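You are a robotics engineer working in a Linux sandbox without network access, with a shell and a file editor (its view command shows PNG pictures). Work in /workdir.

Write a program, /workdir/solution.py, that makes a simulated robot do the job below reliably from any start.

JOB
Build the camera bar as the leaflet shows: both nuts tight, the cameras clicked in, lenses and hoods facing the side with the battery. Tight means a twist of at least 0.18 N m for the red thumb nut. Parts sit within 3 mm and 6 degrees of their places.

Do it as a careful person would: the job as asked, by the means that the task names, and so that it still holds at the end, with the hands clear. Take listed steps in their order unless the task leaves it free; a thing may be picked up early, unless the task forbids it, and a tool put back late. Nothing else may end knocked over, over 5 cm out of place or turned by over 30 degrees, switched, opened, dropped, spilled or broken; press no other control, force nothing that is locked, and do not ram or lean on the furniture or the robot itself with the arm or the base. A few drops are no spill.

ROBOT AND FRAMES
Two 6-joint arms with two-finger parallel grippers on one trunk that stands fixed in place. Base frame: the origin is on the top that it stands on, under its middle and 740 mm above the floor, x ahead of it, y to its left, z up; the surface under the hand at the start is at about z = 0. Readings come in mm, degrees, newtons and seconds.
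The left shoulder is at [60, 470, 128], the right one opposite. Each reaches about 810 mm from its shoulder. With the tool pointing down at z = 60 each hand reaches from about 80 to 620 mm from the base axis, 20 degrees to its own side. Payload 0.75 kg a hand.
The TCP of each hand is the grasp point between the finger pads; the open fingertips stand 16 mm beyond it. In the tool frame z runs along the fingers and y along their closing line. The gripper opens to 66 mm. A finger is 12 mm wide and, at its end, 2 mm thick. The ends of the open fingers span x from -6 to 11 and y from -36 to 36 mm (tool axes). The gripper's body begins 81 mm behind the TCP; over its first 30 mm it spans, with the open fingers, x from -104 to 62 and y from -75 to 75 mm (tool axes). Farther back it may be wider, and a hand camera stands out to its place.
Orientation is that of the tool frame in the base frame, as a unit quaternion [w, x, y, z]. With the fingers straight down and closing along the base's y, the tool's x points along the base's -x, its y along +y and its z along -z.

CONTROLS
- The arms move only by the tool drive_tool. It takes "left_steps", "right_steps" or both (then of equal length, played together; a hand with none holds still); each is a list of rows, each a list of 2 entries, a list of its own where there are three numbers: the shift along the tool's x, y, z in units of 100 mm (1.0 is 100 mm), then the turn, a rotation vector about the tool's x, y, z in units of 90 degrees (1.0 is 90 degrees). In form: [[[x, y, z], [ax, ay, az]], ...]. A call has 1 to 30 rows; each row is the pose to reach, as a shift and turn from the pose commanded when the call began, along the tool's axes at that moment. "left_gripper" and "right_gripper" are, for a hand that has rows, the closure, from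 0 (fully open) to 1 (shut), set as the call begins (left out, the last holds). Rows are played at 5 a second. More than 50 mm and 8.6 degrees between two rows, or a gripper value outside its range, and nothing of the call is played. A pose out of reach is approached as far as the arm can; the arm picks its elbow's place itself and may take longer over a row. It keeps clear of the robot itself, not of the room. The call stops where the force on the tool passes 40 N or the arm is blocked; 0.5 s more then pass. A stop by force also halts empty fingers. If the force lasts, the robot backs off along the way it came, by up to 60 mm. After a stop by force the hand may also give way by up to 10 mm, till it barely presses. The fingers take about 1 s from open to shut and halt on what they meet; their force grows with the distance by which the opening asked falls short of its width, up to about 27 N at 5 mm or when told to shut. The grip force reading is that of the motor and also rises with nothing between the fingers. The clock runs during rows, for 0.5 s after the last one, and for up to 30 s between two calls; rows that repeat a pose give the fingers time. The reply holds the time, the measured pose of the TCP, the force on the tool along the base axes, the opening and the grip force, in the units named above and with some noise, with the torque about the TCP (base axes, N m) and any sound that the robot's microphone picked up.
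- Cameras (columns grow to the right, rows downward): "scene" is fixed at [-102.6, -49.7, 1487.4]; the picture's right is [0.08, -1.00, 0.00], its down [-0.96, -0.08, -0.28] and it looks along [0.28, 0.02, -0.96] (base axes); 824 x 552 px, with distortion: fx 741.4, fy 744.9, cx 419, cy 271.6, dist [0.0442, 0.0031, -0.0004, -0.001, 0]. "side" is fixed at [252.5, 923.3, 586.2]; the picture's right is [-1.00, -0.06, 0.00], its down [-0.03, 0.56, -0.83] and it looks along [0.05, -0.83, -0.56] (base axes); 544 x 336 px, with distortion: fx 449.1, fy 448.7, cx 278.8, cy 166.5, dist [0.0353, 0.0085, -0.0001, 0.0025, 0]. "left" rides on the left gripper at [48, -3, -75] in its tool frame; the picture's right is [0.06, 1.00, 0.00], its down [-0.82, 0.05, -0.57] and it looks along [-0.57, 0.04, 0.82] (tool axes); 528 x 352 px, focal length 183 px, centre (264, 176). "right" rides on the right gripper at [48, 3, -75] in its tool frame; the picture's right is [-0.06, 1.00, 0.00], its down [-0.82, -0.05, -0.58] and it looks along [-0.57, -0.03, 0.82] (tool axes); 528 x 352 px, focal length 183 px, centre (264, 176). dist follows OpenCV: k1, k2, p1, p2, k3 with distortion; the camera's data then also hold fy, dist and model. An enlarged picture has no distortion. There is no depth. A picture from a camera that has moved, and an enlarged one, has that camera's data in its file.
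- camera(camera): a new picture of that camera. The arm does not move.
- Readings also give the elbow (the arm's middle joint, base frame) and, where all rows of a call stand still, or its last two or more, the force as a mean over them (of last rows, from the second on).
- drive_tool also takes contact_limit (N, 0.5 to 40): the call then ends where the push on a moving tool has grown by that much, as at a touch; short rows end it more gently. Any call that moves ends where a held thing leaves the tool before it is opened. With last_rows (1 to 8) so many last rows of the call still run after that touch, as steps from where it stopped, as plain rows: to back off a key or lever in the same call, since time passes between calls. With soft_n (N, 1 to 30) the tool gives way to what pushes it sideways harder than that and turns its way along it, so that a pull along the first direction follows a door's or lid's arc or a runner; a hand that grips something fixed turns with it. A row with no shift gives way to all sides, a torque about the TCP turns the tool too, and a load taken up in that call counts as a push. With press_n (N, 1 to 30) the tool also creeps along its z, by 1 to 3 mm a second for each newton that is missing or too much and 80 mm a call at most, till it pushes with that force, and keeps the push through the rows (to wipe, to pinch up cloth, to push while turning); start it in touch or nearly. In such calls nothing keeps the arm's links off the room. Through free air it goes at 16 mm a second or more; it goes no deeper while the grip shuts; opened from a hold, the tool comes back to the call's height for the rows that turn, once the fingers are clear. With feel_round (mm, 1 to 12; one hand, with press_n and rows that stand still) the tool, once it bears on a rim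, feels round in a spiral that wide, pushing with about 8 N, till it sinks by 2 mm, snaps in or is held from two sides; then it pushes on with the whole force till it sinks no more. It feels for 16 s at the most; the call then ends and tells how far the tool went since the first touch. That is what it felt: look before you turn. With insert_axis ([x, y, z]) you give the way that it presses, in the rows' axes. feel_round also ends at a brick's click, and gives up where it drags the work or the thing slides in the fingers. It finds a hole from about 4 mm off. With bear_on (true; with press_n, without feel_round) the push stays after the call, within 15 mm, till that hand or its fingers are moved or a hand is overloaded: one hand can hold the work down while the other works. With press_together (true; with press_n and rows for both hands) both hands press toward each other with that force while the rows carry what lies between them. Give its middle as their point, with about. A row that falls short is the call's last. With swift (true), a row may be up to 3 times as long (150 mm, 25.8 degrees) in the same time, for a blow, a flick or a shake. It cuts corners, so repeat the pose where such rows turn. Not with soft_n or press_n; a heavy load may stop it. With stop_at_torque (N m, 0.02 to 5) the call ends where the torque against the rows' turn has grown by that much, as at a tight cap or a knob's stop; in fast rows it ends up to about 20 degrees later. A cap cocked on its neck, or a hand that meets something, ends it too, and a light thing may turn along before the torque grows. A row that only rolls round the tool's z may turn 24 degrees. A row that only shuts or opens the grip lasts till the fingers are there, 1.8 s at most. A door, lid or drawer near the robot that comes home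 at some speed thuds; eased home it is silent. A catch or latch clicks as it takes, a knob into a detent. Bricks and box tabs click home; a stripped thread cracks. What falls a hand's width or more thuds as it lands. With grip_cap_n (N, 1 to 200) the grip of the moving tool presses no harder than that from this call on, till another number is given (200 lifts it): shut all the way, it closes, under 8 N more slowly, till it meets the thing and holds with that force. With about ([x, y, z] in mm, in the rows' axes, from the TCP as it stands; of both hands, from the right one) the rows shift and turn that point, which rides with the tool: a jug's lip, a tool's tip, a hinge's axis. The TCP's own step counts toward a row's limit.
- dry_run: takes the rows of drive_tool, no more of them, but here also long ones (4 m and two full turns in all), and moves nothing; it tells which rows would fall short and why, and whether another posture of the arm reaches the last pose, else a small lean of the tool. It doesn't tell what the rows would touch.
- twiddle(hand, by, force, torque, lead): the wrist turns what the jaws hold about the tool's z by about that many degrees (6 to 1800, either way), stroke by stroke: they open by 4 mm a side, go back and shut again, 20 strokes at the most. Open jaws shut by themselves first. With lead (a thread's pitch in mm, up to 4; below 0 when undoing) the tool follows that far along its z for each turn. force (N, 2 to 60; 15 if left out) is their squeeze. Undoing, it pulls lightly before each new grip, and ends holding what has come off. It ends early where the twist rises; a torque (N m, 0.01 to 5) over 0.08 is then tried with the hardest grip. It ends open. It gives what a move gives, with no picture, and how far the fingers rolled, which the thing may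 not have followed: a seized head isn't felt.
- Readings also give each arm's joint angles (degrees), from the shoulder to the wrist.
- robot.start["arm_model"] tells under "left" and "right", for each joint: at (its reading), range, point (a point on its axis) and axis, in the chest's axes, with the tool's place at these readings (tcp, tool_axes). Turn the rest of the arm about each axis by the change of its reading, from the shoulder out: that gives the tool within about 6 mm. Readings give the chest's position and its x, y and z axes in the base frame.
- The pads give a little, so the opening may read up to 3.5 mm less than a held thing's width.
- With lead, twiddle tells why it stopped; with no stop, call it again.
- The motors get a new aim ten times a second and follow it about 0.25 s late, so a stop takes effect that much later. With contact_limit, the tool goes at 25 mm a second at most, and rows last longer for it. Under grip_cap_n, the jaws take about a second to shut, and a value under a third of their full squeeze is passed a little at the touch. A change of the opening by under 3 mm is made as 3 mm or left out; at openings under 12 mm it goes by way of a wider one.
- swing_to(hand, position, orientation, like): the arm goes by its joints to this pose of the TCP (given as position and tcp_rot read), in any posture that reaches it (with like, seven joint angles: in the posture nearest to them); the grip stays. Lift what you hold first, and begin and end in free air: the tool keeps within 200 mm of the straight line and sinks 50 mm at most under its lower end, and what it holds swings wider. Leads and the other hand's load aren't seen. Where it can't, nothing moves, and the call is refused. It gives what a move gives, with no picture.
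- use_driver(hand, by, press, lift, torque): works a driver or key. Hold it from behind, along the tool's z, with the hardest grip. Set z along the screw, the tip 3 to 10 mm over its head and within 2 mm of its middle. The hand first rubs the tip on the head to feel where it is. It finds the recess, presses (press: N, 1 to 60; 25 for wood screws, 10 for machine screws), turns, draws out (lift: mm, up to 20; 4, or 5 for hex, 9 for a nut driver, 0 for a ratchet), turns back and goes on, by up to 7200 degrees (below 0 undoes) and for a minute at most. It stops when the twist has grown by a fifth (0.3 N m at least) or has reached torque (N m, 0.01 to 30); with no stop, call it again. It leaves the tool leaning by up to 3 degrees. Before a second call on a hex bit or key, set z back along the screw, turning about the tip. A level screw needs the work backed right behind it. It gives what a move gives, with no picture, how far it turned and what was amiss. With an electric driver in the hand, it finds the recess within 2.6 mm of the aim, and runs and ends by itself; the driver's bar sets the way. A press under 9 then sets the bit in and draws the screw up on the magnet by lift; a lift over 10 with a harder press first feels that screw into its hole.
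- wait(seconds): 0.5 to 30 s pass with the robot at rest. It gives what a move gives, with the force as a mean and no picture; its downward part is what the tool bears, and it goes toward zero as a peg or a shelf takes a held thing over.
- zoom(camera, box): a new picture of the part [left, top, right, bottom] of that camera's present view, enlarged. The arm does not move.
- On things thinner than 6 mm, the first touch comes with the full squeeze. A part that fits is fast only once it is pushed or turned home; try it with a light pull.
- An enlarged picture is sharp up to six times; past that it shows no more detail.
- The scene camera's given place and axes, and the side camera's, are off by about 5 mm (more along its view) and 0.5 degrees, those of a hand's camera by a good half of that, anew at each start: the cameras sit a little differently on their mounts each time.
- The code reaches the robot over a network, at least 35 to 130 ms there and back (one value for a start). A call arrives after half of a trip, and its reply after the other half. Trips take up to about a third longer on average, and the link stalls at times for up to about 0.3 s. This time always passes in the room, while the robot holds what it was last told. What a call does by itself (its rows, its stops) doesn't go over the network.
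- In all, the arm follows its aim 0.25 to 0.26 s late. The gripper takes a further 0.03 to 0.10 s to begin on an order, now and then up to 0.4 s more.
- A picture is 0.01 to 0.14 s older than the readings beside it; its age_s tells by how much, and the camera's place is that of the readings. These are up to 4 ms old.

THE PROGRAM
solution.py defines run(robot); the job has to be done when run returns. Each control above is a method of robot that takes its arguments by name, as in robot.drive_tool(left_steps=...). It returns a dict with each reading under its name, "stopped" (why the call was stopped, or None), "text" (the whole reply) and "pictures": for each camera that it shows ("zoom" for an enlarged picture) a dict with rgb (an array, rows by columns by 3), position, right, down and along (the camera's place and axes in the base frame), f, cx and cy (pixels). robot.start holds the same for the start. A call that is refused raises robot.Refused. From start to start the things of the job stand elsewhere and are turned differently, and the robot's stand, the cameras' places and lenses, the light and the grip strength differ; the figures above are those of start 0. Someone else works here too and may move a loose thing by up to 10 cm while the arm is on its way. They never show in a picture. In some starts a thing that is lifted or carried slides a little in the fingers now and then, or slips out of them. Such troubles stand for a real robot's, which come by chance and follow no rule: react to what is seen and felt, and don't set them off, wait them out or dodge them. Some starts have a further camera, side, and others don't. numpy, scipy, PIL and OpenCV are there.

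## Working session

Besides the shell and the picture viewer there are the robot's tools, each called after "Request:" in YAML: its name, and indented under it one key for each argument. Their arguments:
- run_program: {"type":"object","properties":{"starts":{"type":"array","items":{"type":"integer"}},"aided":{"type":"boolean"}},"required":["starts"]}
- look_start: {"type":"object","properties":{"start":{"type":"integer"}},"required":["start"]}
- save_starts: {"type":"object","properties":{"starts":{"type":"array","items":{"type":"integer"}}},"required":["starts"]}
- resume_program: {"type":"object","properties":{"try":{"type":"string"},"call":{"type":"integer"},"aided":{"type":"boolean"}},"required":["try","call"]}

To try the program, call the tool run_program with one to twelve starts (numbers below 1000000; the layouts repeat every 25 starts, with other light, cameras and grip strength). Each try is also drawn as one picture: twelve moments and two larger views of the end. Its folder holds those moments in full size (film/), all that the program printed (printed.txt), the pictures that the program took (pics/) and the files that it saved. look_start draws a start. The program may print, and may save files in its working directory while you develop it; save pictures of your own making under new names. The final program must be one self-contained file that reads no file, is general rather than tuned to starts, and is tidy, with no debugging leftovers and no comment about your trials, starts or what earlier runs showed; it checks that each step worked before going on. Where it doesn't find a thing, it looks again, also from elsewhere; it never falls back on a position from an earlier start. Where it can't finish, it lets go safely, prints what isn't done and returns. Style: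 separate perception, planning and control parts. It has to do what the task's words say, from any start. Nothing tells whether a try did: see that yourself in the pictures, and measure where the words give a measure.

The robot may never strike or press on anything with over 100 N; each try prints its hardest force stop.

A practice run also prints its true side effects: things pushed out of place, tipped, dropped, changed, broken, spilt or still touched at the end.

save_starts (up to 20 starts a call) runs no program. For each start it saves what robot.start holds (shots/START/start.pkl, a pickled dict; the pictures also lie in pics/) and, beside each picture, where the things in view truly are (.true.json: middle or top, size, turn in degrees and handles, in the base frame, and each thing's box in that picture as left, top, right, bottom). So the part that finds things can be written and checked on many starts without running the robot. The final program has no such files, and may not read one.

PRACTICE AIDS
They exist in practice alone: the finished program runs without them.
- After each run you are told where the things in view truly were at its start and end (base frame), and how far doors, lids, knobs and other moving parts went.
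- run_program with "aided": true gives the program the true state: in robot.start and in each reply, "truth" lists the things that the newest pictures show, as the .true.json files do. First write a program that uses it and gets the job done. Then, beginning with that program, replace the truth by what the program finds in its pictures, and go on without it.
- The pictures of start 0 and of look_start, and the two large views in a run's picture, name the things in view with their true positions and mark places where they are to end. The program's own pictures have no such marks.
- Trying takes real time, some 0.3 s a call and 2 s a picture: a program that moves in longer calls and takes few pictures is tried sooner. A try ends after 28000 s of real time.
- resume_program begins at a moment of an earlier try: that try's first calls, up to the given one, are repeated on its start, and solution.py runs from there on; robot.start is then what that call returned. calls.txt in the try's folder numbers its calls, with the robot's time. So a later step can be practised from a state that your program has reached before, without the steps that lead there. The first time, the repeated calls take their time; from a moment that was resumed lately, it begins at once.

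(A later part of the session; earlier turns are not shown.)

Request:
run_program:
  starts: [400,401,402,403,404,405,406,407,408,409,410,411]

```text
start 400: the program ran to its end; ended at 2150 s after 1243 calls; force stops 0; side effects: none; picture: runs/059_start400/film.png
truly, at the start (base frame, mm): camera bar foot middle [366.0, -39.0, 20.0], turned 3.0 degrees; upright middle [390.0, 415.0, 67.0], turned -90.0 degrees; upright middle [390.0, 350.0, 67.0], turned -90.0 degrees; camera rail middle [462.0, 315.0, 15.0], turned -90.0 degrees; camera cradle middle [155.0, -170.0, 10.0], turned -108.0 degrees; sun hood middle [443.0, -368.0, 18.0], turned 163.0 degrees; camera cradle middle [178.0, 39.0, 10.0], turned 30.0 degrees; sun hood middle [365.0, -295.0, 18.0], turned -90.0 degrees; camera cradle middle [261.0, -346.0, 14.0], turned -54.0 degrees; sun hood middle [397.0, -213.0, 18.0], turned 68.0 degrees; bar battery middle [294.0, 369.0, 36.0], turned -87.0 degrees; green recorder middle [54.0, 295.0, 14.0], turned -101.0 degrees; red thumb nut middle [352.0, 271.0, 12.0], turned 79.0 degrees; red thumb nut middle [240.0, 237.0, 12.0], turned -105.0 degrees; bar camera middle [580.0, -296.0, 14.0], turned -4.0 degrees; bar camera middle [187.0, -322.0, 14.0], turned 164.0 degrees
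truly, at the end (base frame, mm): camera bar foot middle [366.0, -39.0, 20.0], turned 3.0 degrees; upright middle [420.0, 0.0, 77.0], turned 92.0 degrees; upright middle [309.0, -6.0, 77.0], turned -178.0 degrees; camera rail middle [365.0, -3.0, 124.0], turned 4.0 degrees; camera cradle middle [255.0, -10.0, 136.0], turned -177.0 degrees; sun hood middle [474.0, -4.0, 189.0], turned 2.0 degrees; camera cradle middle [474.0, 4.0, 136.0], turned -178.0 degrees; sun hood middle [254.0, -17.0, 189.0], turned 3.0 degrees; camera cradle middle [364.0, -3.0, 136.0], turned -177.0 degrees; sun hood middle [364.0, -11.0, 189.0], turned 3.0 degrees; bar battery middle [307.0, -72.0, 46.0], turned 93.0 degrees; green recorder middle [428.0, -65.0, 28.0], turned -177.0 degrees; red thumb nut middle [420.0, 0.0, 133.0], turned 72.0 degrees; red thumb nut middle [309.0, -6.0, 133.0], turned 87.0 degrees; bar camera middle [474.0, 4.0, 168.0], turned 2.0 degrees; bar camera middle [255.0, -10.0, 168.0], turned 3.0 degrees

start 401: the program ran to its end; ended at 2122 s after 1185 calls; force stops 0; side effects: none; picture: runs/059_start401/film.png
truly, at the start (base frame, mm): camera bar foot middle [280.0, 21.0, 20.0], turned -88.0 degrees; upright middle [340.0, 415.0, 67.0], turned -90.0 degrees; upright middle [340.0, 350.0, 67.0], turned -90.0 degrees; camera rail middle [412.0, 315.0, 15.0], turned -90.0 degrees; camera cradle middle [396.0, -383.0, 14.0], turned -69.0 degrees; sun hood middle [408.0, 0.0, 14.0], turned -140.0 degrees; camera cradle middle [54.0, -187.0, 10.0], turned 61.0 degrees; sun hood middle [265.0, -296.0, 18.0], turned 121.0 degrees; camera cradle middle [491.0, -317.0, 10.0], turned 124.0 degrees; sun hood middle [225.0, -384.0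, 18.0], turned 116.0 degrees; bar battery middle [362.0, 540.0, 32.0], turned -123.0 degrees; green recorder middle [238.0, 335.0, 18.0], turned 66.0 degrees; red thumb nut middle [337.0, 296.0, 12.0], turned 94.0 degrees; red thumb nut middle [155.0, 262.0, 8.0], turned 159.0 degrees; bar camera middle [329.0, -392.0, 18.0], turned -103.0 degrees; bar camera middle [595.0, -303.0, 14.0], turned 100.0 degrees
truly, at the end (base frame, mm): camera bar foot middle [280.0, 21.0, 20.0], turned -88.0 degrees; upright middle [314.0, 78.0, 77.0], turned 91.0 degrees; upright middle [318.0, -34.0, 77.0], turned -88.0 degrees; camera rail middle [316.0, 22.0, 124.0], turned 93.0 degrees; camera cradle middle [322.0, -88.0, 136.0], turned -88.0 degrees; sun hood middle [303.0, 132.0, 189.0], turned -88.0 degrees; camera cradle middle [310.0, 132.0, 136.0], turned 93.0 degrees; sun hood middle [315.0, -89.0, 189.0], turned -89.0 degrees; camera cradle middle [316.0, 22.0, 136.0], turned 92.0 degrees; sun hood middle [309.0, 22.0, 189.0], turned -88.0 degrees; bar battery middle [247.0, 80.0, 46.0], turned 2.0 degrees; green recorder middle [253.0, -40.0, 28.0], turned -88.0 degrees; red thumb nut middle [314.0, 78.0, 133.0], turned 150.0 degrees; red thumb nut middle [318.0, -34.0, 133.0], turned 98.0 degrees; bar camera middle [310.0, 132.0, 168.0], turned -88.0 degrees; bar camera middle [322.0, -88.0, 168.0], turned -88.0 degrees
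Trying again: the right arm was stopped on its way (stopped in row 6 (right hand): the held thing left the tool; the commanded pose is now the measured one).
Trying again: the left arm was stopped on its way (stopped in row 8 (left hand): the held thing left the tool; the commanded pose is now the measured one).

start 402: the program ran to its end; ended at 2390 s after 1302 calls; force stops 0; side effects: none; picture: runs/059_start402/film.png
truly, at the start (base frame, mm): camera bar foot middle [356.0, -27.0, 20.0], turned -86.0 degrees; upright middle [390.0, 365.0, 67.0], turned -90.0 degrees; upright middle [390.0, 300.0, 67.0], turned -90.0 degrees; camera rail middle [462.0, 265.0, 15.0], turned -90.0 degrees; camera cradle middle [220.0, -47.0, 10.0], turned 176.0 degrees; sun hood middle [259.0, -357.0, 18.0], turned -102.0 degrees; camera cradle middle [268.0, -583.0, 10.0], turned 21.0 degrees; sun hood middle [339.0, -347.0, 18.0], turned 88.0 degrees; camera cradle middle [425.0, -250.0, 14.0], turned 96.0 degrees; sun hood middle [432.0, -441.0, 18.0], turned -69.0 degrees; bar battery middle [273.0, 296.0, 36.0], turned 129.0 degrees; green recorder middle [311.0, 176.0, 18.0], turned -50.0 degrees; red thumb nut middle [390.0, 225.0, 12.0], turned -90.0 degrees; red thumb nut middle [169.0, 304.0, 8.0], turned 71.0 degrees; bar camera middle [109.0, -27.0, 14.0], turned -149.0 degrees; bar camera middle [404.0, -543.0, 14.0], turned 111.0 degrees
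truly, at the end (base frame, mm): camera bar foot middle [356.0, -27.0, 20.0], turned -86.0 degrees; upright middle [389.0, 31.0, 77.0], turned 93.0 degrees; upright middle [396.0, -80.0, 77.0], turned 2.0 degrees; camera rail middle [393.0, -24.0, 124.0], turned -86.0 degrees; camera cradle middle [385.0, 85.0, 136.0], turned -86.0 degrees; sun hood middle [392.0, -134.0, 189.0], turned -86.0 degrees; camera cradle middle [400.0, -134.0, 136.0], turned 94.0 degrees; sun hood middle [378.0, 85.0, 189.0], turned -86.0 degrees; camera cradle middle [393.0, -25.0, 136.0], turned 95.0 degrees; sun hood middle [386.0, -26.0, 189.0], turned -86.0 degrees; bar battery middle [321.0, 31.0, 46.0], turned 4.0 degrees; green recorder middle [333.0, -88.0, 28.0], turned 94.0 degrees; red thumb nut middle [389.0, 31.0, 133.0], turned 33.0 degrees; red thumb nut middle [396.0, -80.0, 133.0], turned -78.0 degrees; bar camera middle [385.0, 85.0, 168.0], turned -86.0 degrees; bar camera middle [393.0, -25.0, 168.0], turned -86.0 degrees
Trying again: the left hand was stopped (stopped in row 10 (left hand): the held thing left the tool; the commanded pose is now the measured one).
Trying again: the rail does not go down.
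Trying again: the nut is not where it was.
Trying again: the right arm was stopped on its way (stopped in row 28 (right hand): the held thing left the tool; the commanded pose is now the measured one).
Trying again: the right arm was stopped on its way (stopped in row 9 (right hand): the held thing left the tool; the commanded pose is now the measured one).

start 403: the program ran to its end; ended at 1911 s after 1077 calls; force stops 1, the hardest at 40 N; side effects: none; picture: runs/059_start403/film.png
truly, at the start (base frame, mm): camera bar foot middle [316.0, -76.0, 20.0], turned -172.0 degrees; upright middle [390.0, 365.0, 67.0], turned -90.0 degrees; upright middle [390.0, 300.0, 67.0], turned -90.0 degrees; camera rail middle [462.0, 265.0, 15.0], turned -90.0 degrees; camera cradle middle [126.0, 46.0, 10.0], turned -82.0 degrees; sun hood middle [163.0, -299.0, 14.0], turned 107.0 degrees; camera cradle middle [435.0, -457.0, 14.0], turned -168.0 degrees; sun hood middle [365.0, -345.0, 18.0], turned -90.0 degrees; camera cradle middle [73.0, -250.0, 10.0], turned -146.0 degrees; sun hood middle [271.0, -358.0, 18.0], turned 166.0 degrees; bar battery middle [287.0, 370.0, 36.0], turned -106.0 degrees; green recorder middle [256.0, 204.0, 18.0], turned -92.0 degrees; red thumb nut middle [355.0, 213.0, 12.0], turned -161.0 degrees; red thumb nut middle [214.0, 452.0, 8.0], turned -39.0 degrees; bar camera middle [560.0, -419.0, 14.0], turned -134.0 degrees; bar camera middle [454.0, -309.0, 18.0], turned -21.0 degrees
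truly, at the end (base frame, mm): camera bar foot middle [316.0, -76.0, 20.0], turned -172.0 degrees; upright middle [377.0, -104.0, 77.0], turned -84.0 degrees; upright middle [266.0, -120.0, 77.0], turned -174.0 degrees; camera rail middle [322.0, -112.0, 124.0], turned -172.0 degrees; camera cradle middle [430.0, -96.0, 136.0], turned 8.0 degrees; sun hood middle [212.0, -120.0, 189.0], turned -172.0 degrees; camera cradle middle [213.0, -127.0, 136.0], turned -172.0 degrees; sun hood middle [429.0, -88.0, 189.0], turned -172.0 degrees; camera cradle middle [322.0, -111.0, 136.0], turned -172.0 degrees; sun hood middle [322.0, -104.0, 189.0], turned -172.0 degrees; bar battery middle [371.0, -38.0, 46.0], turned -82.0 degrees; green recorder middle [253.0, -57.0, 28.0], turned -172.0 degrees; red thumb nut middle [377.0, -104.0, 133.0], turned -114.0 degrees; red thumb nut middle [266.0, -120.0, 133.0], turned 141.0 degrees; bar camera middle [322.0, -111.0, 168.0], turned -172.0 degrees; bar camera middle [430.0, -96.0, 168.0], turned -172.0 degrees
Trying again: the right arm was stopped on its way (stopped in row 5 (right hand): the force on the tool passed its limit at 40 N (the readings are from after the stop); the commanded pose is now the measured one).

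start 404: the program ran to its end; ended at 1894 s after 1031 calls; force stops 0; side effects: none; picture: runs/059_start404/film.png
truly, at the start (base frame, mm): camera bar foot middle [291.0, -58.0, 20.0], turned -157.0 degrees; upright middle [350.0, 389.0, 67.0], turned -88.0 degrees; upright middle [353.0, 324.0, 67.0], turned -88.0 degrees; camera rail middle [426.0, 292.0, 15.0], turned -88.0 degrees; camera cradle middle [391.0, -574.0, 10.0], turned -86.0 degrees; sun hood middle [342.0, -235.0, 18.0], turned -72.0 degrees; camera cradle middle [534.0, -306.0, 10.0], turned 9.0 degrees; sun hood middle [358.0, -329.0, 18.0], turned -91.0 degrees; camera cradle middle [201.0, -566.0, 10.0], turned 52.0 degrees; sun hood middle [375.0, -426.0, 18.0], turned -54.0 degrees; bar battery middle [251.0, 308.0, 36.0], turned 92.0 degrees; green recorder middle [182.0, 108.0, 14.0], turned -22.0 degrees; red thumb nut middle [363.0, 273.0, 12.0], turned 2.0 degrees; red thumb nut middle [467.0, 63.0, 8.0], turned -68.0 degrees; bar camera middle [491.0, -555.0, 14.0], turned 164.0 degrees; bar camera middle [260.0, -345.0, 18.0], turned 66.0 degrees
truly, at the end (base frame, mm): camera bar foot middle [291.0, -58.0, 20.0], turned -157.0 degrees; upright middle [356.0, -69.0, 77.0], turned -68.0 degrees; upright middle [253.0, -113.0, 77.0], turned -69.0 degrees; camera rail middle [304.0, -91.0, 124.0], turned 24.0 degrees; camera cradle middle [405.0, -46.0, 136.0], turned 24.0 degrees; sun hood middle [200.0, -128.0, 189.0], turned -157.0 degrees; camera cradle middle [304.0, -91.0, 136.0], turned 23.0 degrees; sun hood middle [401.0, -39.0, 189.0], turned -157.0 degrees; camera cradle middle [204.0, -135.0, 136.0], turned 24.0 degrees; sun hood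 middle [301.0, -84.0, 189.0], turned -157.0 degrees; bar battery middle [334.0, -6.0, 46.0], turned -67.0 degrees; green recorder middle [224.0, -55.0, 28.0], turned -157.0 degrees; red thumb nut middle [356.0, -69.0, 133.0], turned 92.0 degrees; red thumb nut middle [253.0, -113.0, 133.0], turned 118.0 degrees; bar camera middle [405.0, -46.0, 168.0], turned -157.0 degrees; bar camera middle [204.0, -135.0, 168.0], turned -157.0 degrees

start 405: the program ran to its end; ended at 1571 s after 890 calls; force stops 0; side effects: none; picture: runs/059_start405/film.png
truly, at the start (base frame, mm): camera bar foot middle [321.0, -50.0, 20.0], turned -93.0 degrees; upright middle [352.0, 346.0, 67.0], turned -88.0 degrees; upright middle [354.0, 281.0, 67.0], turned -88.0 degrees; camera rail middle [428.0, 249.0, 15.0], turned -88.0 degrees; camera cradle middle [186.0, -323.0, 10.0], turned -54.0 degrees; sun hood middle [183.0, -107.0, 14.0], turned 115.0 degrees; camera cradle middle [71.0, -199.0, 10.0], turned 81.0 degrees; sun hood middle [385.0, -347.0, 18.0], turned 3.0 degrees; camera cradle middle [396.0, -550.0, 10.0], turned -53.0 degrees; sun hood middle [304.0, -261.0, 18.0], turned 150.0 degrees; bar battery middle [253.0, 312.0, 36.0], turned 2.0 degrees; green recorder middle [290.0, 150.0, 18.0], turned -145.0 degrees; red thumb nut middle [321.0, 239.0, 12.0], turned 109.0 degrees; red thumb nut middle [440.0, -132.0, 8.0], turned 23.0 degrees; bar camera middle [455.0, -253.0, 35.0], turned -90.0 degrees; bar camera middle [456.0, -410.0, 18.0], turned 40.0 degrees
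truly, at the end (base frame, mm): camera bar foot middle [321.0, -50.0, 20.0], turned -93.0 degrees; upright middle [353.0, -108.0, 77.0], turned -96.0 degrees; upright middle [360.0, 4.0, 77.0], turned -95.0 degrees; camera rail middle [356.0, -52.0, 124.0], turned -93.0 degrees; camera cradle middle [350.0, -161.0, 136.0], turned -94.0 degrees; sun hood middle [355.0, 58.0, 189.0], turned -94.0 degrees; camera cradle middle [362.0, 58.0, 136.0], turned -94.0 degrees; sun hood middle [348.0, -51.0, 189.0], turned -93.0 degrees; camera cradle middle [356.0, -51.0, 136.0], turned -93.0 degrees; sun hood middle [342.0, -161.0, 189.0], turned -94.0 degrees; bar battery middle [294.0, 11.0, 46.0], turned -3.0 degrees; green recorder middle [289.0, -108.0, 28.0], turned 86.0 degrees; red thumb nut middle [360.0, 4.0, 133.0], turned -74.0 degrees; red thumb nut middle [353.0, -108.0, 133.0], turned 102.0 degrees; bar camera middle [362.0, 58.0, 168.0], turned -94.0 degrees; bar camera middle [356.0, -51.0, 168.0], turned -93.0 degrees

start 406: the program ran to its end; ended at 2344 s after 1235 calls; force stops 0; side effects: none; picture: runs/059_start406/film.png
truly, at the start (base frame, mm): camera bar foot middle [289.0, 34.0, 20.0], turned -19.0 degrees; upright middle [390.0, 415.0, 67.0], turned -90.0 degrees; upright middle [390.0, 350.0, 67.0], turned -90.0 degrees; camera rail middle [462.0, 315.0, 15.0], turned -90.0 degrees; camera cradle middle [442.0, -388.0, 14.0], turned 81.0 degrees; sun hood middle [360.0, -215.0, 18.0], turned 116.0 degrees; camera cradle middle [87.0, -180.0, 10.0], turned 31.0 degrees; sun hood middle [365.0, -295.0, 18.0], turned -90.0 degrees; camera cradle middle [66.0, -280.0, 10.0], turned 92.0 degrees; sun hood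 middle [264.0, -349.0, 18.0], turned -155.0 degrees; bar battery middle [133.0, 305.0, 32.0], turned -40.0 degrees; green recorder middle [282.0, 269.0, 18.0], turned -141.0 degrees; red thumb nut middle [390.0, 275.0, 12.0], turned -90.0 degrees; red thumb nut middle [346.0, 425.0, 12.0], turned 64.0 degrees; bar camera middle [276.0, -193.0, 18.0], turned -177.0 degrees; bar camera middle [370.0, -114.0, 14.0], turned 91.0 degrees
truly, at the end (base frame, mm): camera bar foot middle [289.0, 34.0, 20.0], turned -19.0 degrees; upright middle [353.0, 50.0, 77.0], turned -109.0 degrees; upright middle [248.0, 86.0, 77.0], turned 71.0 degrees; camera rail middle [301.0, 69.0, 124.0], turned 161.0 degrees; camera cradle middle [301.0, 68.0, 136.0], turned -19.0 degrees; sun hood middle [194.0, 97.0, 189.0], turned -20.0 degrees; camera cradle middle [197.0, 104.0, 136.0], turned 162.0 degrees; sun hood middle [299.0, 61.0, 189.0], turned -20.0 degrees; camera cradle middle [405.0, 33.0, 136.0], turned 161.0 degrees; sun hood middle [403.0, 26.0, 189.0], turned -19.0 degrees; bar battery middle [223.0, 25.0, 46.0], turned 71.0 degrees; green recorder middle [336.0, -13.0, 28.0], turned 161.0 degrees; red thumb nut middle [248.0, 86.0, 133.0], turned 88.0 degrees; red thumb nut middle [353.0, 50.0, 133.0], turned -114.0 degrees; bar camera middle [301.0, 68.0, 168.0], turned -19.0 degrees; bar camera middle [405.0, 33.0, 168.0], turned -19.0 degrees
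Trying again: the camera could not be used as it was held.
Trying again: the recorder does not sit right.

start 407: the program ran to its end; ended at 2194 s after 1197 calls; force stops 0; side effects: none; picture: runs/059_start407/film.png
truly, at the start (base frame, mm): camera bar foot middle [335.0, 10.0, 20.0], turned -90.0 degrees; upright middle [370.0, 431.0, 67.0], turned -87.0 degrees; upright middle [373.0, 366.0, 67.0], turned -87.0 degrees; camera rail middle [447.0, 335.0, 15.0], turned -87.0 degrees; camera cradle middle [56.0, -250.0, 10.0], turned 99.0 degrees; sun hood middle [260.0, -255.0, 18.0], turned -115.0 degrees; camera cradle middle [550.0, -298.0, 10.0], turned 11.0 degrees; sun hood middle [365.0, -295.0, 18.0], turned -90.0 degrees; camera cradle middle [294.0, -357.0, 14.0], turned 5.0 degrees; sun hood middle [669.0, -272.0, 14.0], turned 136.0 degrees; bar battery middle [135.0, 43.0, 32.0], turned 1.0 degrees; green recorder middle [279.0, 255.0, 18.0], turned -87.0 degrees; red thumb nut middle [344.0, 316.0, 12.0], turned -132.0 degrees; red thumb nut middle [441.0, 113.0, 8.0], turned 5.0 degrees; bar camera middle [452.0, 17.0, 14.0], turned 139.0 degrees; bar camera middle [390.0, -526.0, 14.0], turned 88.0 degrees
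truly, at the end (base frame, mm): camera bar foot middle [335.0, 10.0, 20.0], turned -90.0 degrees; upright middle [371.0, 66.0, 77.0], turned -91.0 degrees; upright middle [371.0, -46.0, 77.0], turned -2.0 degrees; camera rail middle [371.0, 9.0, 124.0], turned 90.0 degrees; camera cradle middle [371.0, 119.0, 136.0], turned -90.0 degrees; sun hood middle [364.0, 120.0, 189.0], turned -90.0 degrees; camera cradle middle [371.0, -100.0, 136.0], turned 90.0 degrees; sun hood middle [363.0, 10.0, 189.0], turned -90.0 degrees; camera cradle middle [371.0, 10.0, 136.0], turned -90.0 degrees; sun hood middle [363.0, -101.0, 189.0], turned -90.0 degrees; bar battery middle [305.0, 70.0, 46.0], turned 0.0 degrees; green recorder middle [307.0, -50.0, 28.0], turned 90.0 degrees; red thumb nut middle [371.0, 66.0, 133.0], turned 62.0 degrees; red thumb nut middle [371.0, -46.0, 133.0], turned 43.0 degrees; bar camera middle [371.0, 10.0, 168.0], turned -90.0 degrees; bar camera middle [371.0, -100.0, 168.0], turned -90.0 degrees
Trying again: the camera is not where it was.
Trying again: the right hand was stopped (stopped in row 9 (right hand): the held thing left the tool; the commanded pose is now the measured one).
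Trying again: the left arm was stopped on its way (stopped in row 5 (left hand): the held thing left the tool; the commanded pose is now the measured one).
Trying again: no rail can be taken as things lie.

start 408: the program ran to its end; ended at 1966 s after 1062 calls; force stops 0; side effects: none; picture: runs/059_start408/film.png
truly, at the start (base frame, mm): camera bar foot middle [309.0, -8.0, 20.0], turned 177.0 degrees; upright middle [340.0, 415.0, 67.0], turned -90.0 degrees; upright middle [340.0, 350.0, 67.0], turned -90.0 degrees; camera rail middle [412.0, 315.0, 15.0], turned -90.0 degrees; camera cradle middle [220.0, -203.0, 14.0], turned -90.0 degrees; sun hood middle [308.0, -192.0, 18.0], turned 163.0 degrees; camera cradle middle [219.0, -395.0, 14.0], turned -59.0 degrees; sun hood middle [303.0, -332.0, 18.0], turned -157.0 degrees; camera cradle middle [119.0, -143.0, 10.0], turned 63.0 degrees; sun hood middle [385.0, -317.0, 18.0], turned 105.0 degrees; bar battery middle [318.0, 536.0, 32.0], turned -40.0 degrees; green recorder middle [304.0, 251.0, 18.0], turned 43.0 degrees; red thumb nut middle [266.0, 342.0, 12.0], turned 36.0 degrees; red thumb nut middle [131.0, 57.0, 8.0], turned -166.0 degrees; bar camera middle [214.0, -296.0, 18.0], turned 40.0 degrees; bar camera middle [423.0, -516.0, 14.0], turned -32.0 degrees
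truly, at the end (base frame, mm): camera bar foot middle [309.0, -8.0, 20.0], turned 177.0 degrees; upright middle [251.0, -41.0, 77.0], turned 175.0 degrees; upright middle [363.0, -47.0, 77.0], turned -95.0 degrees; camera rail middle [307.0, -45.0, 124.0], turned -3.0 degrees; camera cradle middle [417.0, -50.0, 136.0], turned 177.0 degrees; sun hood middle [199.0, -31.0, 189.0], turned 177.0 degrees; camera cradle middle [198.0, -39.0, 136.0], turned 177.0 degrees; sun hood middle [417.0, -43.0, 189.0], turned 176.0 degrees; camera cradle middle [307.0, -44.0, 136.0], turned 177.0 degrees; sun hood middle [308.0, -37.0, 189.0], turned 177.0 degrees; bar battery middle [370.0, 19.0, 46.0], turned -93.0 degrees; green recorder middle [251.0, 24.0, 28.0], turned -3.0 degrees; red thumb nut middle [251.0, -41.0, 133.0], turned 128.0 degrees; red thumb nut middle [363.0, -47.0, 133.0], turned -37.0 degrees; bar camera middle [198.0, -39.0, 168.0], turned 177.0 degrees; bar camera middle [417.0, -50.0, 168.0], turned 176.0 degrees
Trying again: the hood is not as it was.

start 409: the program ran to its end; ended at 1824 s after 1005 calls; force stops 0; side effects: none; picture: runs/059_start409/film.png
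truly, at the start (base frame, mm): camera bar foot middle [243.0, 49.0, 20.0], turned -173.0 degrees; upright middle [340.0, 415.0, 67.0], turned -90.0 degrees; upright middle [340.0, 350.0, 67.0], turned -90.0 degrees; camera rail middle [412.0, 315.0, 15.0], turned -90.0 degrees; camera cradle middle [291.0, -214.0, 14.0], turned 92.0 degrees; sun hood middle [220.0, -524.0, 14.0], turned 99.0 degrees; camera cradle middle [398.0, -236.0, 14.0], turned -115.0 degrees; sun hood middle [348.0, -355.0, 18.0], turned 59.0 degrees; camera cradle middle [281.0, -380.0, 14.0], turned 89.0 degrees; sun hood middle [111.0, -291.0, 14.0], turned 24.0 degrees; bar battery middle [264.0, 377.0, 36.0], turned -111.0 degrees; green recorder middle [203.0, 250.0, 18.0], turned -92.0 degrees; red thumb nut middle [280.0, 270.0, 12.0], turned 17.0 degrees; red thumb nut middle [326.0, 519.0, 8.0], turned -85.0 degrees; bar camera middle [537.0, -347.0, 14.0], turned 118.0 degrees; bar camera middle [516.0, -257.0, 14.0], turned 60.0 degrees
truly, at the end (base frame, mm): camera bar foot middle [243.0, 49.0, 20.0], turned -173.0 degrees; upright middle [192.0, 6.0, 77.0], turned -83.0 degrees; upright middle [303.0, 21.0, 77.0], turned -82.0 degrees; camera rail middle [247.0, 13.0, 124.0], turned -173.0 degrees; camera cradle middle [247.0, 13.0, 136.0], turned 7.0 degrees; sun hood middle [138.0, 6.0, 189.0], turned -173.0 degrees; camera cradle middle [357.0, 28.0, 136.0], turned -172.0 degrees; sun hood middle [246.0, 20.0, 189.0], turned -173.0 degrees; camera cradle middle [138.0, -1.0, 136.0], turned 7.0 degrees; sun hood middle [356.0, 35.0, 189.0], turned -173.0 degrees; bar battery middle [298.0, 88.0, 46.0], turned -83.0 degrees; green recorder middle [180.0, 70.0, 28.0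], turned -173.0 degrees; red thumb nut middle [303.0, 21.0, 133.0], turned 144.0 degrees; red thumb nut middle [192.0, 6.0, 133.0], turned -24.0 degrees; bar camera middle [138.0, -1.0, 168.0], turned -173.0 degrees; bar camera middle [357.0, 28.0, 168.0], turned -173.0 degrees
Trying again: the cradle is not where it was.

start 410: the program ran to its end; ended at 1799 s after 986 calls; force stops 0; side effects: none; picture: runs/059_start410/film.png
truly, at the start (base frame, mm): camera bar foot middle [313.0, -44.0, 20.0], turned -89.0 degrees; upright middle [390.0, 365.0, 67.0], turned -90.0 degrees; upright middle [390.0, 300.0, 67.0], turned -90.0 degrees; camera rail middle [462.0, 265.0, 15.0], turned -90.0 degrees; camera cradle middle [448.0, -158.0, 10.0], turned 16.0 degrees; sun hood middle [147.0, -34.0, 14.0], turned -58.0 degrees; camera cradle middle [534.0, -422.0, 10.0], turned 28.0 degrees; sun hood middle [365.0, -345.0, 18.0], turned -90.0 degrees; camera cradle middle [50.0, -163.0, 10.0], turned -118.0 degrees; sun hood middle [273.0, -306.0, 18.0], turned -51.0 degrees; bar battery middle [596.0, 244.0, 32.0], turned 171.0 degrees; green recorder middle [308.0, 205.0, 18.0], turned 157.0 degrees; red thumb nut middle [319.0, 312.0, 12.0], turned 21.0 degrees; red thumb nut middle [457.0, 4.0, 8.0], turned 40.0 degrees; bar camera middle [388.0, -241.0, 18.0], turned -102.0 degrees; bar camera middle [455.0, -383.0, 18.0], turned 114.0 degrees
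truly, at the end (base frame, mm): camera bar foot middle [313.0, -44.0, 20.0], turned -89.0 degrees; upright middle [348.0, 12.0, 77.0], turned 179.0 degrees; upright middle [350.0, -100.0, 77.0], turned -91.0 degrees; camera rail middle [349.0, -43.0, 124.0], turned 91.0 degrees; camera cradle middle [349.0, -43.0, 136.0], turned 91.0 degrees; sun hood middle [339.0, 67.0, 189.0], turned -89.0 degrees; camera cradle middle [352.0, -153.0, 136.0], turned 91.0 degrees; sun hood middle [344.0, -153.0, 189.0], turned -89.0 degrees; camera cradle middle [346.0, 67.0, 136.0], turned 91.0 degrees; sun hood middle [342.0, -43.0, 189.0], turned -89.0 degrees; bar battery middle [281.0, 16.0, 46.0], turned 1.0 degrees; green recorder middle [287.0, -105.0, 28.0], turned 91.0 degrees; red thumb nut middle [348.0, 12.0, 133.0], turned 27.0 degrees; red thumb nut middle [350.0, -100.0, 133.0], turned 163.0 degrees; bar camera middle [352.0, -153.0, 168.0], turned -89.0 degrees; bar camera middle [346.0, 67.0, 168.0], turned -89.0 degrees

start 411: the program ran to its end; ended at 1849 s after 1086 calls; force stops 0; side effects: none; picture: runs/059_start411/film.png
truly, at the start (base frame, mm): camera bar foot middle [333.0, -44.0, 20.0], turned -94.0 degrees; upright middle [390.0, 365.0, 67.0], turned -90.0 degrees; upright middle [390.0, 300.0, 67.0], turned -90.0 degrees; camera rail middle [462.0, 265.0, 15.0], turned -90.0 degrees; camera cradle middle [284.0, -573.0, 10.0], turned 63.0 degrees; sun hood middle [439.0, -234.0, 18.0], turned 173.0 degrees; camera cradle middle [188.0, -360.0, 10.0], turned 119.0 degrees; sun hood middle [365.0, -345.0, 18.0], turned -90.0 degrees; camera cradle middle [450.0, -547.0, 10.0], turned 28.0 degrees; sun hood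 middle [437.0, -417.0, 18.0], turned -85.0 degrees; bar battery middle [555.0, 356.0, 32.0], turned -103.0 degrees; green recorder middle [454.0, -119.0, 14.0], turned -92.0 degrees; red thumb nut middle [320.0, 284.0, 12.0], turned 6.0 degrees; red thumb nut middle [313.0, 358.0, 12.0], turned 135.0 degrees; bar camera middle [259.0, -270.0, 18.0], turned -173.0 degrees; bar camera middle [439.0, -324.0, 18.0], turned 177.0 degrees
truly, at the end (base frame, mm): camera bar foot middle [333.0, -44.0, 20.0], turned -94.0 degrees; upright middle [366.0, -103.0, 77.0], turned 175.0 degrees; upright middle [373.0, 9.0, 77.0], turned -95.0 degrees; camera rail middle [370.0, -46.0, 124.0], turned -94.0 degrees; camera cradle middle [362.0, -156.0, 136.0], turned 87.0 degrees; sun hood middle [369.0, 65.0, 189.0], turned -93.0 degrees; camera cradle middle [377.0, 64.0, 136.0], turned -94.0 degrees; sun hood middle [354.0, -155.0, 189.0], turned -94.0 degrees; camera cradle middle [369.0, -46.0, 136.0], turned 86.0 degrees; sun hood middle [363.0, -46.0, 189.0], turned -93.0 degrees; bar battery middle [307.0, 18.0, 46.0], turned -4.0 degrees; green recorder middle [301.0, -102.0, 28.0], turned 86.0 degrees; red thumb nut middle [366.0, -103.0, 133.0], turned -110.0 degrees; red thumb nut middle [373.0, 9.0, 133.0], turned 41.0 degrees; bar camera middle [377.0, 64.0, 168.0], turned -93.0 degrees; bar camera middle [362.0, -156.0, 168.0], turned -94.0 degrees
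Trying again: the rail cannot be taken as it lies.
```

```bash
cd /workdir; diff -rq src dev/src_058; grep -n -B14 -A12 "MISHAP" runs/059_start403/log.txt | cut -c1-200
```

```text
158- 202   plan rail [310.2 58.61 10.9] right cost 0.4 last tilt 4/4 end [316 -113 114] w 36
159- 202   travel left [-8 -5 35 0 30 0] 2
160- 205   travel right [67 55 25 -5 98 66] 2
161- 209   inspect rail 0.85 148.70 [-0.37 -0.23 -0.19 0.01 -0.03 0.06]
162- 209    neighbour tray 0.75 20.66 [3.25 -0.29 0.26 -0.15 -0.02 0.33]
163- 209   plan rail [309.83 58.38 10.31] right cost 0.5 last tilt 5/4 end [316 -113 114] w 36
164- 212   inspect rail 0.86 145.62 [0.09 0.26 -0.02 -0.03 -0.03 0.03]
165- 212    neighbour tray 0.68 20.99 [-1.73 0.11 -0.45 0.24 0.01 -0]
166- 213    settle [1.5 0.33 1.68 0.24 -0.21 -0.24]
167- 214    settle [-0.64 -1.29 -0.56 -0.34 -0.03 -0.01]
168- 216   grip 35.60 36.00 [-0.46 -0.65 -0.73 -0.18 0.21 -0.09]
169- 219   held 0.86 131.97 [-0.1 -0.84 0.01 0.01 -0.12 0.1]
170- 219   travel right [57 14 83 -4 80 49] 3
171- 221     ! drive_tool stopped in row 5 (right hand): the force on the tool passed its limit at 40 N (the readings are from after the stop); the commanded pose is now the measured one []
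172: 221 MISHAP the right arm was stopped on its way (stopped in row 5 (right hand): the force on the tool passed its limit at 40 N (the readings are from after the stop); the commanded pose is now th
173- 224   travel right [8 -5 35 0 30 0] 2
174- 238   review build 0.79 [0.15 0.04 0.7 0.01 0 -0.07]
175- 238   review camera 1.10
176- 238   review hood 1.03
177- 238   review cradle 0.96
178- 238   review hood 1.06
179- 238   review cradle 1.08
180- 238   review battery 1.00
181- 238   review nut 0.96
182- 238   review hood 1.05
183- 238   review cradle 0.98
184- 238   review recorder 1.05
```

```bash
cd /workdir && for s in 406 407 411 408; do echo "== $s"; grep -B7 "MISHAP" runs/059_start$s/log.txt | grep -v "settle" | cut -c1-170; done
```

```text
== 406
 790   grip 61.00 62.00 [0.26 -0.67 0.49 -0.16 -0.02 0.26]
 793   held 0.79 93.15 [-0.4 1.39 0.34 -0.19 -0.31 -0.43]
 793    lenses [-0.56 0.05 -0.23]
 793    lenses [-0.01 -0.19 -0.02]
 793   plan camera [369.6 -111.28 45.97] None
 793   travel right [83 -7 131 0 56 83] 2
 798   drawn back 0 [2.07 1.32 3.31 0.64 -0.22 -0.16]
 798 MISHAP the camera could not be used as it was held 
--
1074   down [-1.37 4.29 4.22 2.86 6.49 1.73] [-4.1 -4.1 12.1]
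1077   drawn back 2 [0.25 0.57 -0.23 0.06 -0.14 0.05]
1079   build 0.69 396.25 [-0.15 0.3 -0.37 0.64 0.05 -0.08]
1079   refine rail 12 0.69 66.40 [-0.02 -0.14 -0.02 0.1 -0.02 0.28]
1079   refine foot 1 0.73 288.31 [0.02 -0.01 -0.01 -0.06 -0.07 -0.03]
1079   seat 0.82 93.21 [-0.44 -2.6 5.64 -11.45 -0.93 0.7]
1079   travel right [57 25 86 6 50 -107] 2
1083 MISHAP the recorder does not sit right 
== 407
 113    lenses [-0.25 0 -0.01]
 113    neighbour tray 0.71 67.00 [-1.09 -5.27 -0.39 -0.15 -0.14 0.03]
 113    neighbour camera 0.58 3.87 [-0.25 0.46 0 0 -0 0.16]
 113   plan camera [392.63 -526.49 14.61] right cost 12.7 relay tilt 5/4 end [134 -73 14] w 62
 116   inspect camera 0.26 91.43 [-4.7 0.66 1.33 -0.03 -0.14 0.84]
 116   reconsidered True 0.26 -17.73 0.13 -15.51 [0 0 1]
 116   reconsidered False 0.26 -17.73 0.38 -4.11 [0.41 0.91 0.01]
 116 MISHAP the camera is not where it was 
--
 169   grip 61.00 62.00 [-0.42 -0.1 -0.96 0.07 0.06 -0.1]
 170     ! drive_tool stopped in row 9 (right hand): the held thing left the tool; the commanded pose is now the measured one []
 170 MISHAP the right hand was stopped (stopped in row 9 (right hand): the held thing left the tool; the commanded pose is now the measured one) 
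--
 287   inspect rail 0.79 146.83 [0.34 0.17 0.15 -0.05 0.06 -0.01]
 287    neighbour tray 0.67 66.38 [-0.2 1.97 0.39 -0.02 -0.01 -0.13]
 289   grip 35.60 36.00 [-0.32 0.39 0.4 0.05 -0.07 0.18]
 292   held 0.85 131.48 [-0.59 0.4 0.13 -0.07 0.23 -0.05]
 292   travel left [-69 29 82 -0 69 21] 4
 294     ! drive_tool stopped in row 5 (left hand): the held thing left the tool; the commanded pose is now the measured one []
 294 MISHAP the left arm was stopped on its way (stopped in row 5 (left hand): the held thing left the tool; the commanded pose is now the measured one) 
--
 313    colour [-0.02 0.06 -0.25]
 313    own edges 0.74 68.53
 313    neighbour tray 0.81 87.14 [1.07 -3.71 -1.71 0.01 0.36 -0.21]
 313   plan rail [450.43 331.19 12.94] None
 313   travel left [-18 22 88 -0 69 -18] 2
 315   shove left [-30 0 0] 0.00
 318   drawn back 0 [-1.85 -1.07 0.06 0.04 0.34 0.42]
 318 MISHAP no rail can be taken as things lie 
== 411
 241    neighbour battery 0.00 0.00 [0 -0 -0.01 -0.01 -0 0]
 241    neighbour tray 0.61 90.03 [2.45 -0.77 0.1 -0.05 0.2 0.51]
 241   plan rail [453.73 264.56 15.26] left cost 3.5 last tilt 22/21 end [361 -47 114] w 36
 241   travel left [-39 32 70 17 92 50] 2
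 245   inspect rail 0.79 161.02 [-0.1 -0.32 0.36 0 0.03 -0]
 245    neighbour tray 0.78 69.35 [-2.66 0.51 0.06 0.04 -0.21 -0.39]
 245   plan rail [453.63 264.24 14.86] left cost 7.5 relay tilt 0/0 end [297 -19 28] w 13.8
 245 MISHAP the rail cannot be taken as it lies 
== 408
 897   inspect hood 0.83 140.32 [-0.66 -1.9 0.23 -0.68 0.21 0.33]
 897    wall 0 567 0.14 0.40 1.49
 897    neighbour tray 0.84 128.81 [-0.75 -1.1 0.21 0.01 -0.32 -0]
 897   plan hood [305.71 -192.24 17.73] right cost 0.8 last tilt 4/5 end [196 -31 175] w 58.8
 900   inspect hood 0.84 147.23 [0.04 -0.21 -0.17 -0.94 0.3 0]
 900    wall 0 1715 0.09 0.47 1.18
 900    neighbour tray 0.80 120.71 [-0.14 0.25 -0.46 -0.01 -0.15 -0.05]
 900 MISHAP the hood is not as it was 
```

```bash
cd /workdir && grep -A1 -E "^(217|220|221|222|223) " runs/059_start403/replies.txt | cut -c1-1300; sed -n 185,215p runs/059_start403/log.txt | cut -c1-160; ls runs/059_start403/state | sort -n | head -20
```

```text
217 drive_tool {} 
    time: 342.2 | left_position: [386.7, 425.7, 810.1] | left_tcp_rot: [0.88, 0.031, 0.47, -0.062] | left_wrist_force: [1.3, 0.3, 0.5] | left_mean force: [1.85, 0.16, 1.21] | left_ft_torque: [0.02, -0.01, -0.03] | left_width: 45.6 | left_finger_force: 0.0 | left_joint angles: [7.6, -6.6, 0.0, 34.1, 0.4, 28.7, 0.1] | left_elbow: [85.0, 467.0, 433.1] | right_position: [310.3, 61.1, 35.2] | right_tcp_rot: [0.07, -0.014, 0.997, -0.014] | right_wrist_force: [-0.7, -2.5, -7.3] | right_mean force: [-1.22, -2.52, -6.58] | right_ft_torque: [0.16, -0.08, -0.01] | right_width: 35.6 | right_finger_force: 32.8 | right_joint angles: [67.5, 55.6, 0.0, 37.4, -8.0, 85.3, 66.4] | right_elbow: [168.0, -210.1, 248.9] | right joints allow a turn about the tool's z of: [100.0, -240.0] | chest position: [0.1, 0.1, 128.0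] | chest axes: [[1.0, 0.0, 0.0], [0.0, 1.0, 0.0], [0.0, 0.0, 1.0]]
--
220 swing_to {'hand': 'right', 'position': [311.781231324334, 64.04842066755614, 50.50491806508634], 'orientation': [0.0753575080416696, -0.013039933170999635, 0.9970711752139101, -0.0005269555936308356], 'like': [67.44191033966734, 54.21263943096898, 0.0, 37.16075267286391, -7.9846629339286865, 85.28631078498974, 66.36815047417193]} 
    time: 343.6 | left_position: [386.4, 425.7, 810.3] | left_tcp_rot: [0.88, 0.031, 0.469, -0.063] | left_wrist_force: [1.5, 0.6, 1.2] | left_ft_torque: [0.01, 0.02, -0.01] | left_width: 45.6 | left_finger_force: 0.0 | left_joint angles: [7.6, -6.6, 0.0, 34.1, 0.4, 28.7, 0.1] | left_elbow: [84.0, 467.0, 433.0] | right_position: [310.5, 61.6, 36.6] | right_tcp_rot: [0.07, -0.013, 0.997, -0.013] | right_wrist_force: [2.3, 5.9, -1.2] | right_ft_torque: [-0.19, 0.02, -0.05] | right_width: 35.6 | right_finger_force: 33.1 | right_joint angles: [67.4, 55.5, 0.0, 37.3, -7.9, 85.4, 66.4] | right_elbow: [168.0, -210.1, 248.9] | chest position: [0.1, 0.1, 128.0] | chest axes: [[1.0, 0.0, 0.0], [0.0, 1.0, 0.0], [0.0, 0.0, 1.0]]
221 drive_tool {} 
    time: 345.1 | left_position: [386.2, 425.7, 810.4] | left_tcp_rot: [0.88, 0.031, 0.469, -0.063] | left_wrist_force: [-0.7, 0.8, -2.2] | left_ft_torque: [-0.06, -0.11, -0.06] | left_width: 45.6 | left_finger_force: 0.1 | left_joint angles: [7.6, -6.6, 0.0, 34.1, 0.4, 28.6, 0.1] | left_elbow: [84.0, 467.0, 433.0] | right_position: [312.5, 14.3, 27.3] | right_tcp_rot: [0.04, -0.051, 0.996, -0.064] | right_wrist_force: [-5.3, -13.0, -4.5] | right_ft_torque: [0.21, -0.01, 0.0] | right_width: 36.0 | right_finger_force: 32.7 | right_joint angles: [65.2, 49.2, 0.0, 51.3, -7.5, 84.0, 60.4] | right_elbow: [172.0, -229.1, 279.0] | right joints allow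 a turn about the tool's z of: [110.0, -230.0] | chest position: [0.1, 0.1, 128.0] | chest axes: [[1.0, 0.0, 0.0], [0.0, 1.0, 0.0], [0.0, 0.0, 1.0]] | stops so far: 1, the hardest at 40 N | stopped in row 5 (right hand): the force on the tool passed its limit at 40 N (the readings are from after the stop); the commanded pose is now the measured one
222 drive_tool {'grip_cap_n': 200.0, 'right_gripper': 1.0} 
    time: 346.5 | left_position: [386.0, 425.7, 810.0] | left_tcp_rot: [0.88, 0.031, 0.469, -0.063] | left_wrist_force: [1.0, 0.9, -2.7] | left_mean force: [-0.62, 0.37, -1.85] | left_ft_torque: [-0.06, -0.11, -0.01] | left_width: 45.6 | left_finger_force: 0.0 | left_joint angles: [7.6, -6.6, 0.0, 34.1, 0.4, 28.7, 0.1] | left_elbow: [84.0, 467.0, 433.0] | right_position: [312.6, 14.5, 26.8] | right_tcp_rot: [0.04, -0.051, 0.996, -0.064] | right_wrist_force: [-5.1, -10.2, -3.5] | right_mean force: [-5.56, -12.21, -3.66] | right_ft_torque: [0.19, -0.04, 0.03] | right_width: 36.0 | right_finger_force: 32.9 | right_joint angles: [65.2, 49.3, 0.0, 51.2, -7.5, 84.1, 60.4] | right_elbow: [171.9, -227.9, 279.0] | right joints allow a turn about the tool's z of: [110.0, -230.0] | chest position: [0.1, 0.1, 128.0] | chest axes: [[1.0, 0.0, 0.0], [0.0, 1.0, 0.0], [0.0, 0.0, 1.0]] | stops so far: 1, the hardest at 40 N
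223 swing_to {'hand': 'right', 'position': [314.2952846827659, 17.662488532178337, 41.05665431543335], 'orientation': [0.046161360808126654, -0.05004083510352691, 0.9963472566494985, -0.05154791710148633], 'like': [65.1523825519806, 47.91355177440575, 0.0, 50.913732704102415, -7.474444914158458, 84.00968428259044, 60.367390800147135]} 
    time: 347.3 | left_position: [386.0, 425.7, 810.0] | left_tcp_rot: [0.88, 0.031, 0.469, -0.063] | left_wrist_force: [-0.7, 0.1, -2.3] | left_ft_torque: [-0.03, -0.1, -0.05] | left_width: 45.6 | left_finger_force: 0.1 | left_joint angles: [7.6, -6.6, 0.0, 34.1, 0.4, 28.7, 0.1] | left_elbow: [84.0, 467.0, 433.0] | right_position: [312.1, 14.8, 26.8] | right_tcp_rot: [0.039, -0.051, 0.996, -0.063] | right_wrist_force: [0.1, 0.7, -2.3] | right_ft_torque: [-0.2, 0.02, -0.01] | right_width: 36.0 | right_finger_force: 32.7 | right_joint angles: [65.2, 49.3, 0.0, 51.1, -7.4, 84.1, 60.4] | right_elbow: [171.9, -227.9, 279.0] | chest position: [0.1, 0.1, 128.0] | chest axes: [[1.0, 0.0, 0.0], [0.0, 1.0, 0.0], [0.0, 0.0, 1.0]] | stops so far: 1, the hardest at 40 N
 238   review camera 1.11
 238   review camera 0.96
 238   review nut 0.99
 238 == checkpoint rail sim 358 s, real 457 s, cpu 41 s
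 238   plan rail [413.85 -425.15 796.9] right cost 0.1 last tilt -/4 end [317 -113 115] w 36
 238   plan rail [413.85 -425.15 796.9] right cost 0.1 last tilt -/4 end [317 -113 115] w 36
 238   travel right [53 18 76 3 88 -136] 2
 241 == checkpoint over rail sim 369 s, real 468 s, cpu 41 s
 244   held 0.78 180.74 [-0.68 -0.37 -2.07 3.53 -5.76 -0.11]
 244   build 0.84 204.12 [0.15 0.06 -0.73 0.17 0.18 0.09]
 244   refine upright 1 0.00 0.00 [0 0 0 0 0 0]
 244   refine upright 1 0.00 0.00 [0 0 0 0 0 0]
 244   line up 2.24 6.89
 248   held 0.83 179.25 [-0.02 -0.09 -0.04 0.54 0.12 0.01]
 248   build 0.84 233.64 [0.03 -0.12 0.02 -0.09 -0.07 0.01]
 248   refine upright 1 0.00 0.00 [0 0 0 0 0 0]
 248   refine upright 1 0.00 0.00 [0 0 0 0 0 0]
 248   line up 0.76 0.33
 249    settle [-0.35 0.18 -0.11 -0.08 -0.23 0.02]
 250   landed [0 0] [0.18 -0.66 -5.94] [1.8 1.4 0.8]
 254   held 0.86 200.98 [0.08 0.17 -0.05 -1.82 -0.57 -0.09]
 254   build 0.84 205.73 [-0.08 0.02 -0.18 -0.19 -0.15 -0.18]
 254   refine upright 1 0.51 3.19 [-0.08 0.07 -0 -0.01 -0.02 0]
 254   refine upright 1 0.64 14.57 [0.07 0.04 0 -0 0.01 -0]
 254   down [1.41 -0.39 0.57 -1.18 -0.09 0.2] [0.9 7.3 14.7]
 256   drawn back 0 [1.68 0.66 1.93 0.15 -0.2 -0.04]
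 259   build 0.82 303.07 [-0.12 -0.17 0.2 0.13 0.16 0.17]
 259   seat 0.85 233.37 [0.53 0 0.15 0.7 0.02 -0.43]
 259 == checkpoint nut sim 385 s, real 497 s, cpu 45 s
 259   plan nut [351.29 212.76 11.5] left cost 3.0 relay tilt 0/0 end [210 40 0] w 25.5
 259   plan nut [209.75 451.85 7.5] left cost 4.5 relay tilt 21/21 end [210 40 0] w 25.5
114.pkl
128.pkl
145.pkl
160.pkl
177.pkl
238.pkl
241.pkl
259.pkl
302.pkl
392.pkl
434.pkl
596.pkl
610.pkl
628.pkl
645.pkl
662.pkl
685.pkl
697.pkl
739.pkl
761.pkl
```

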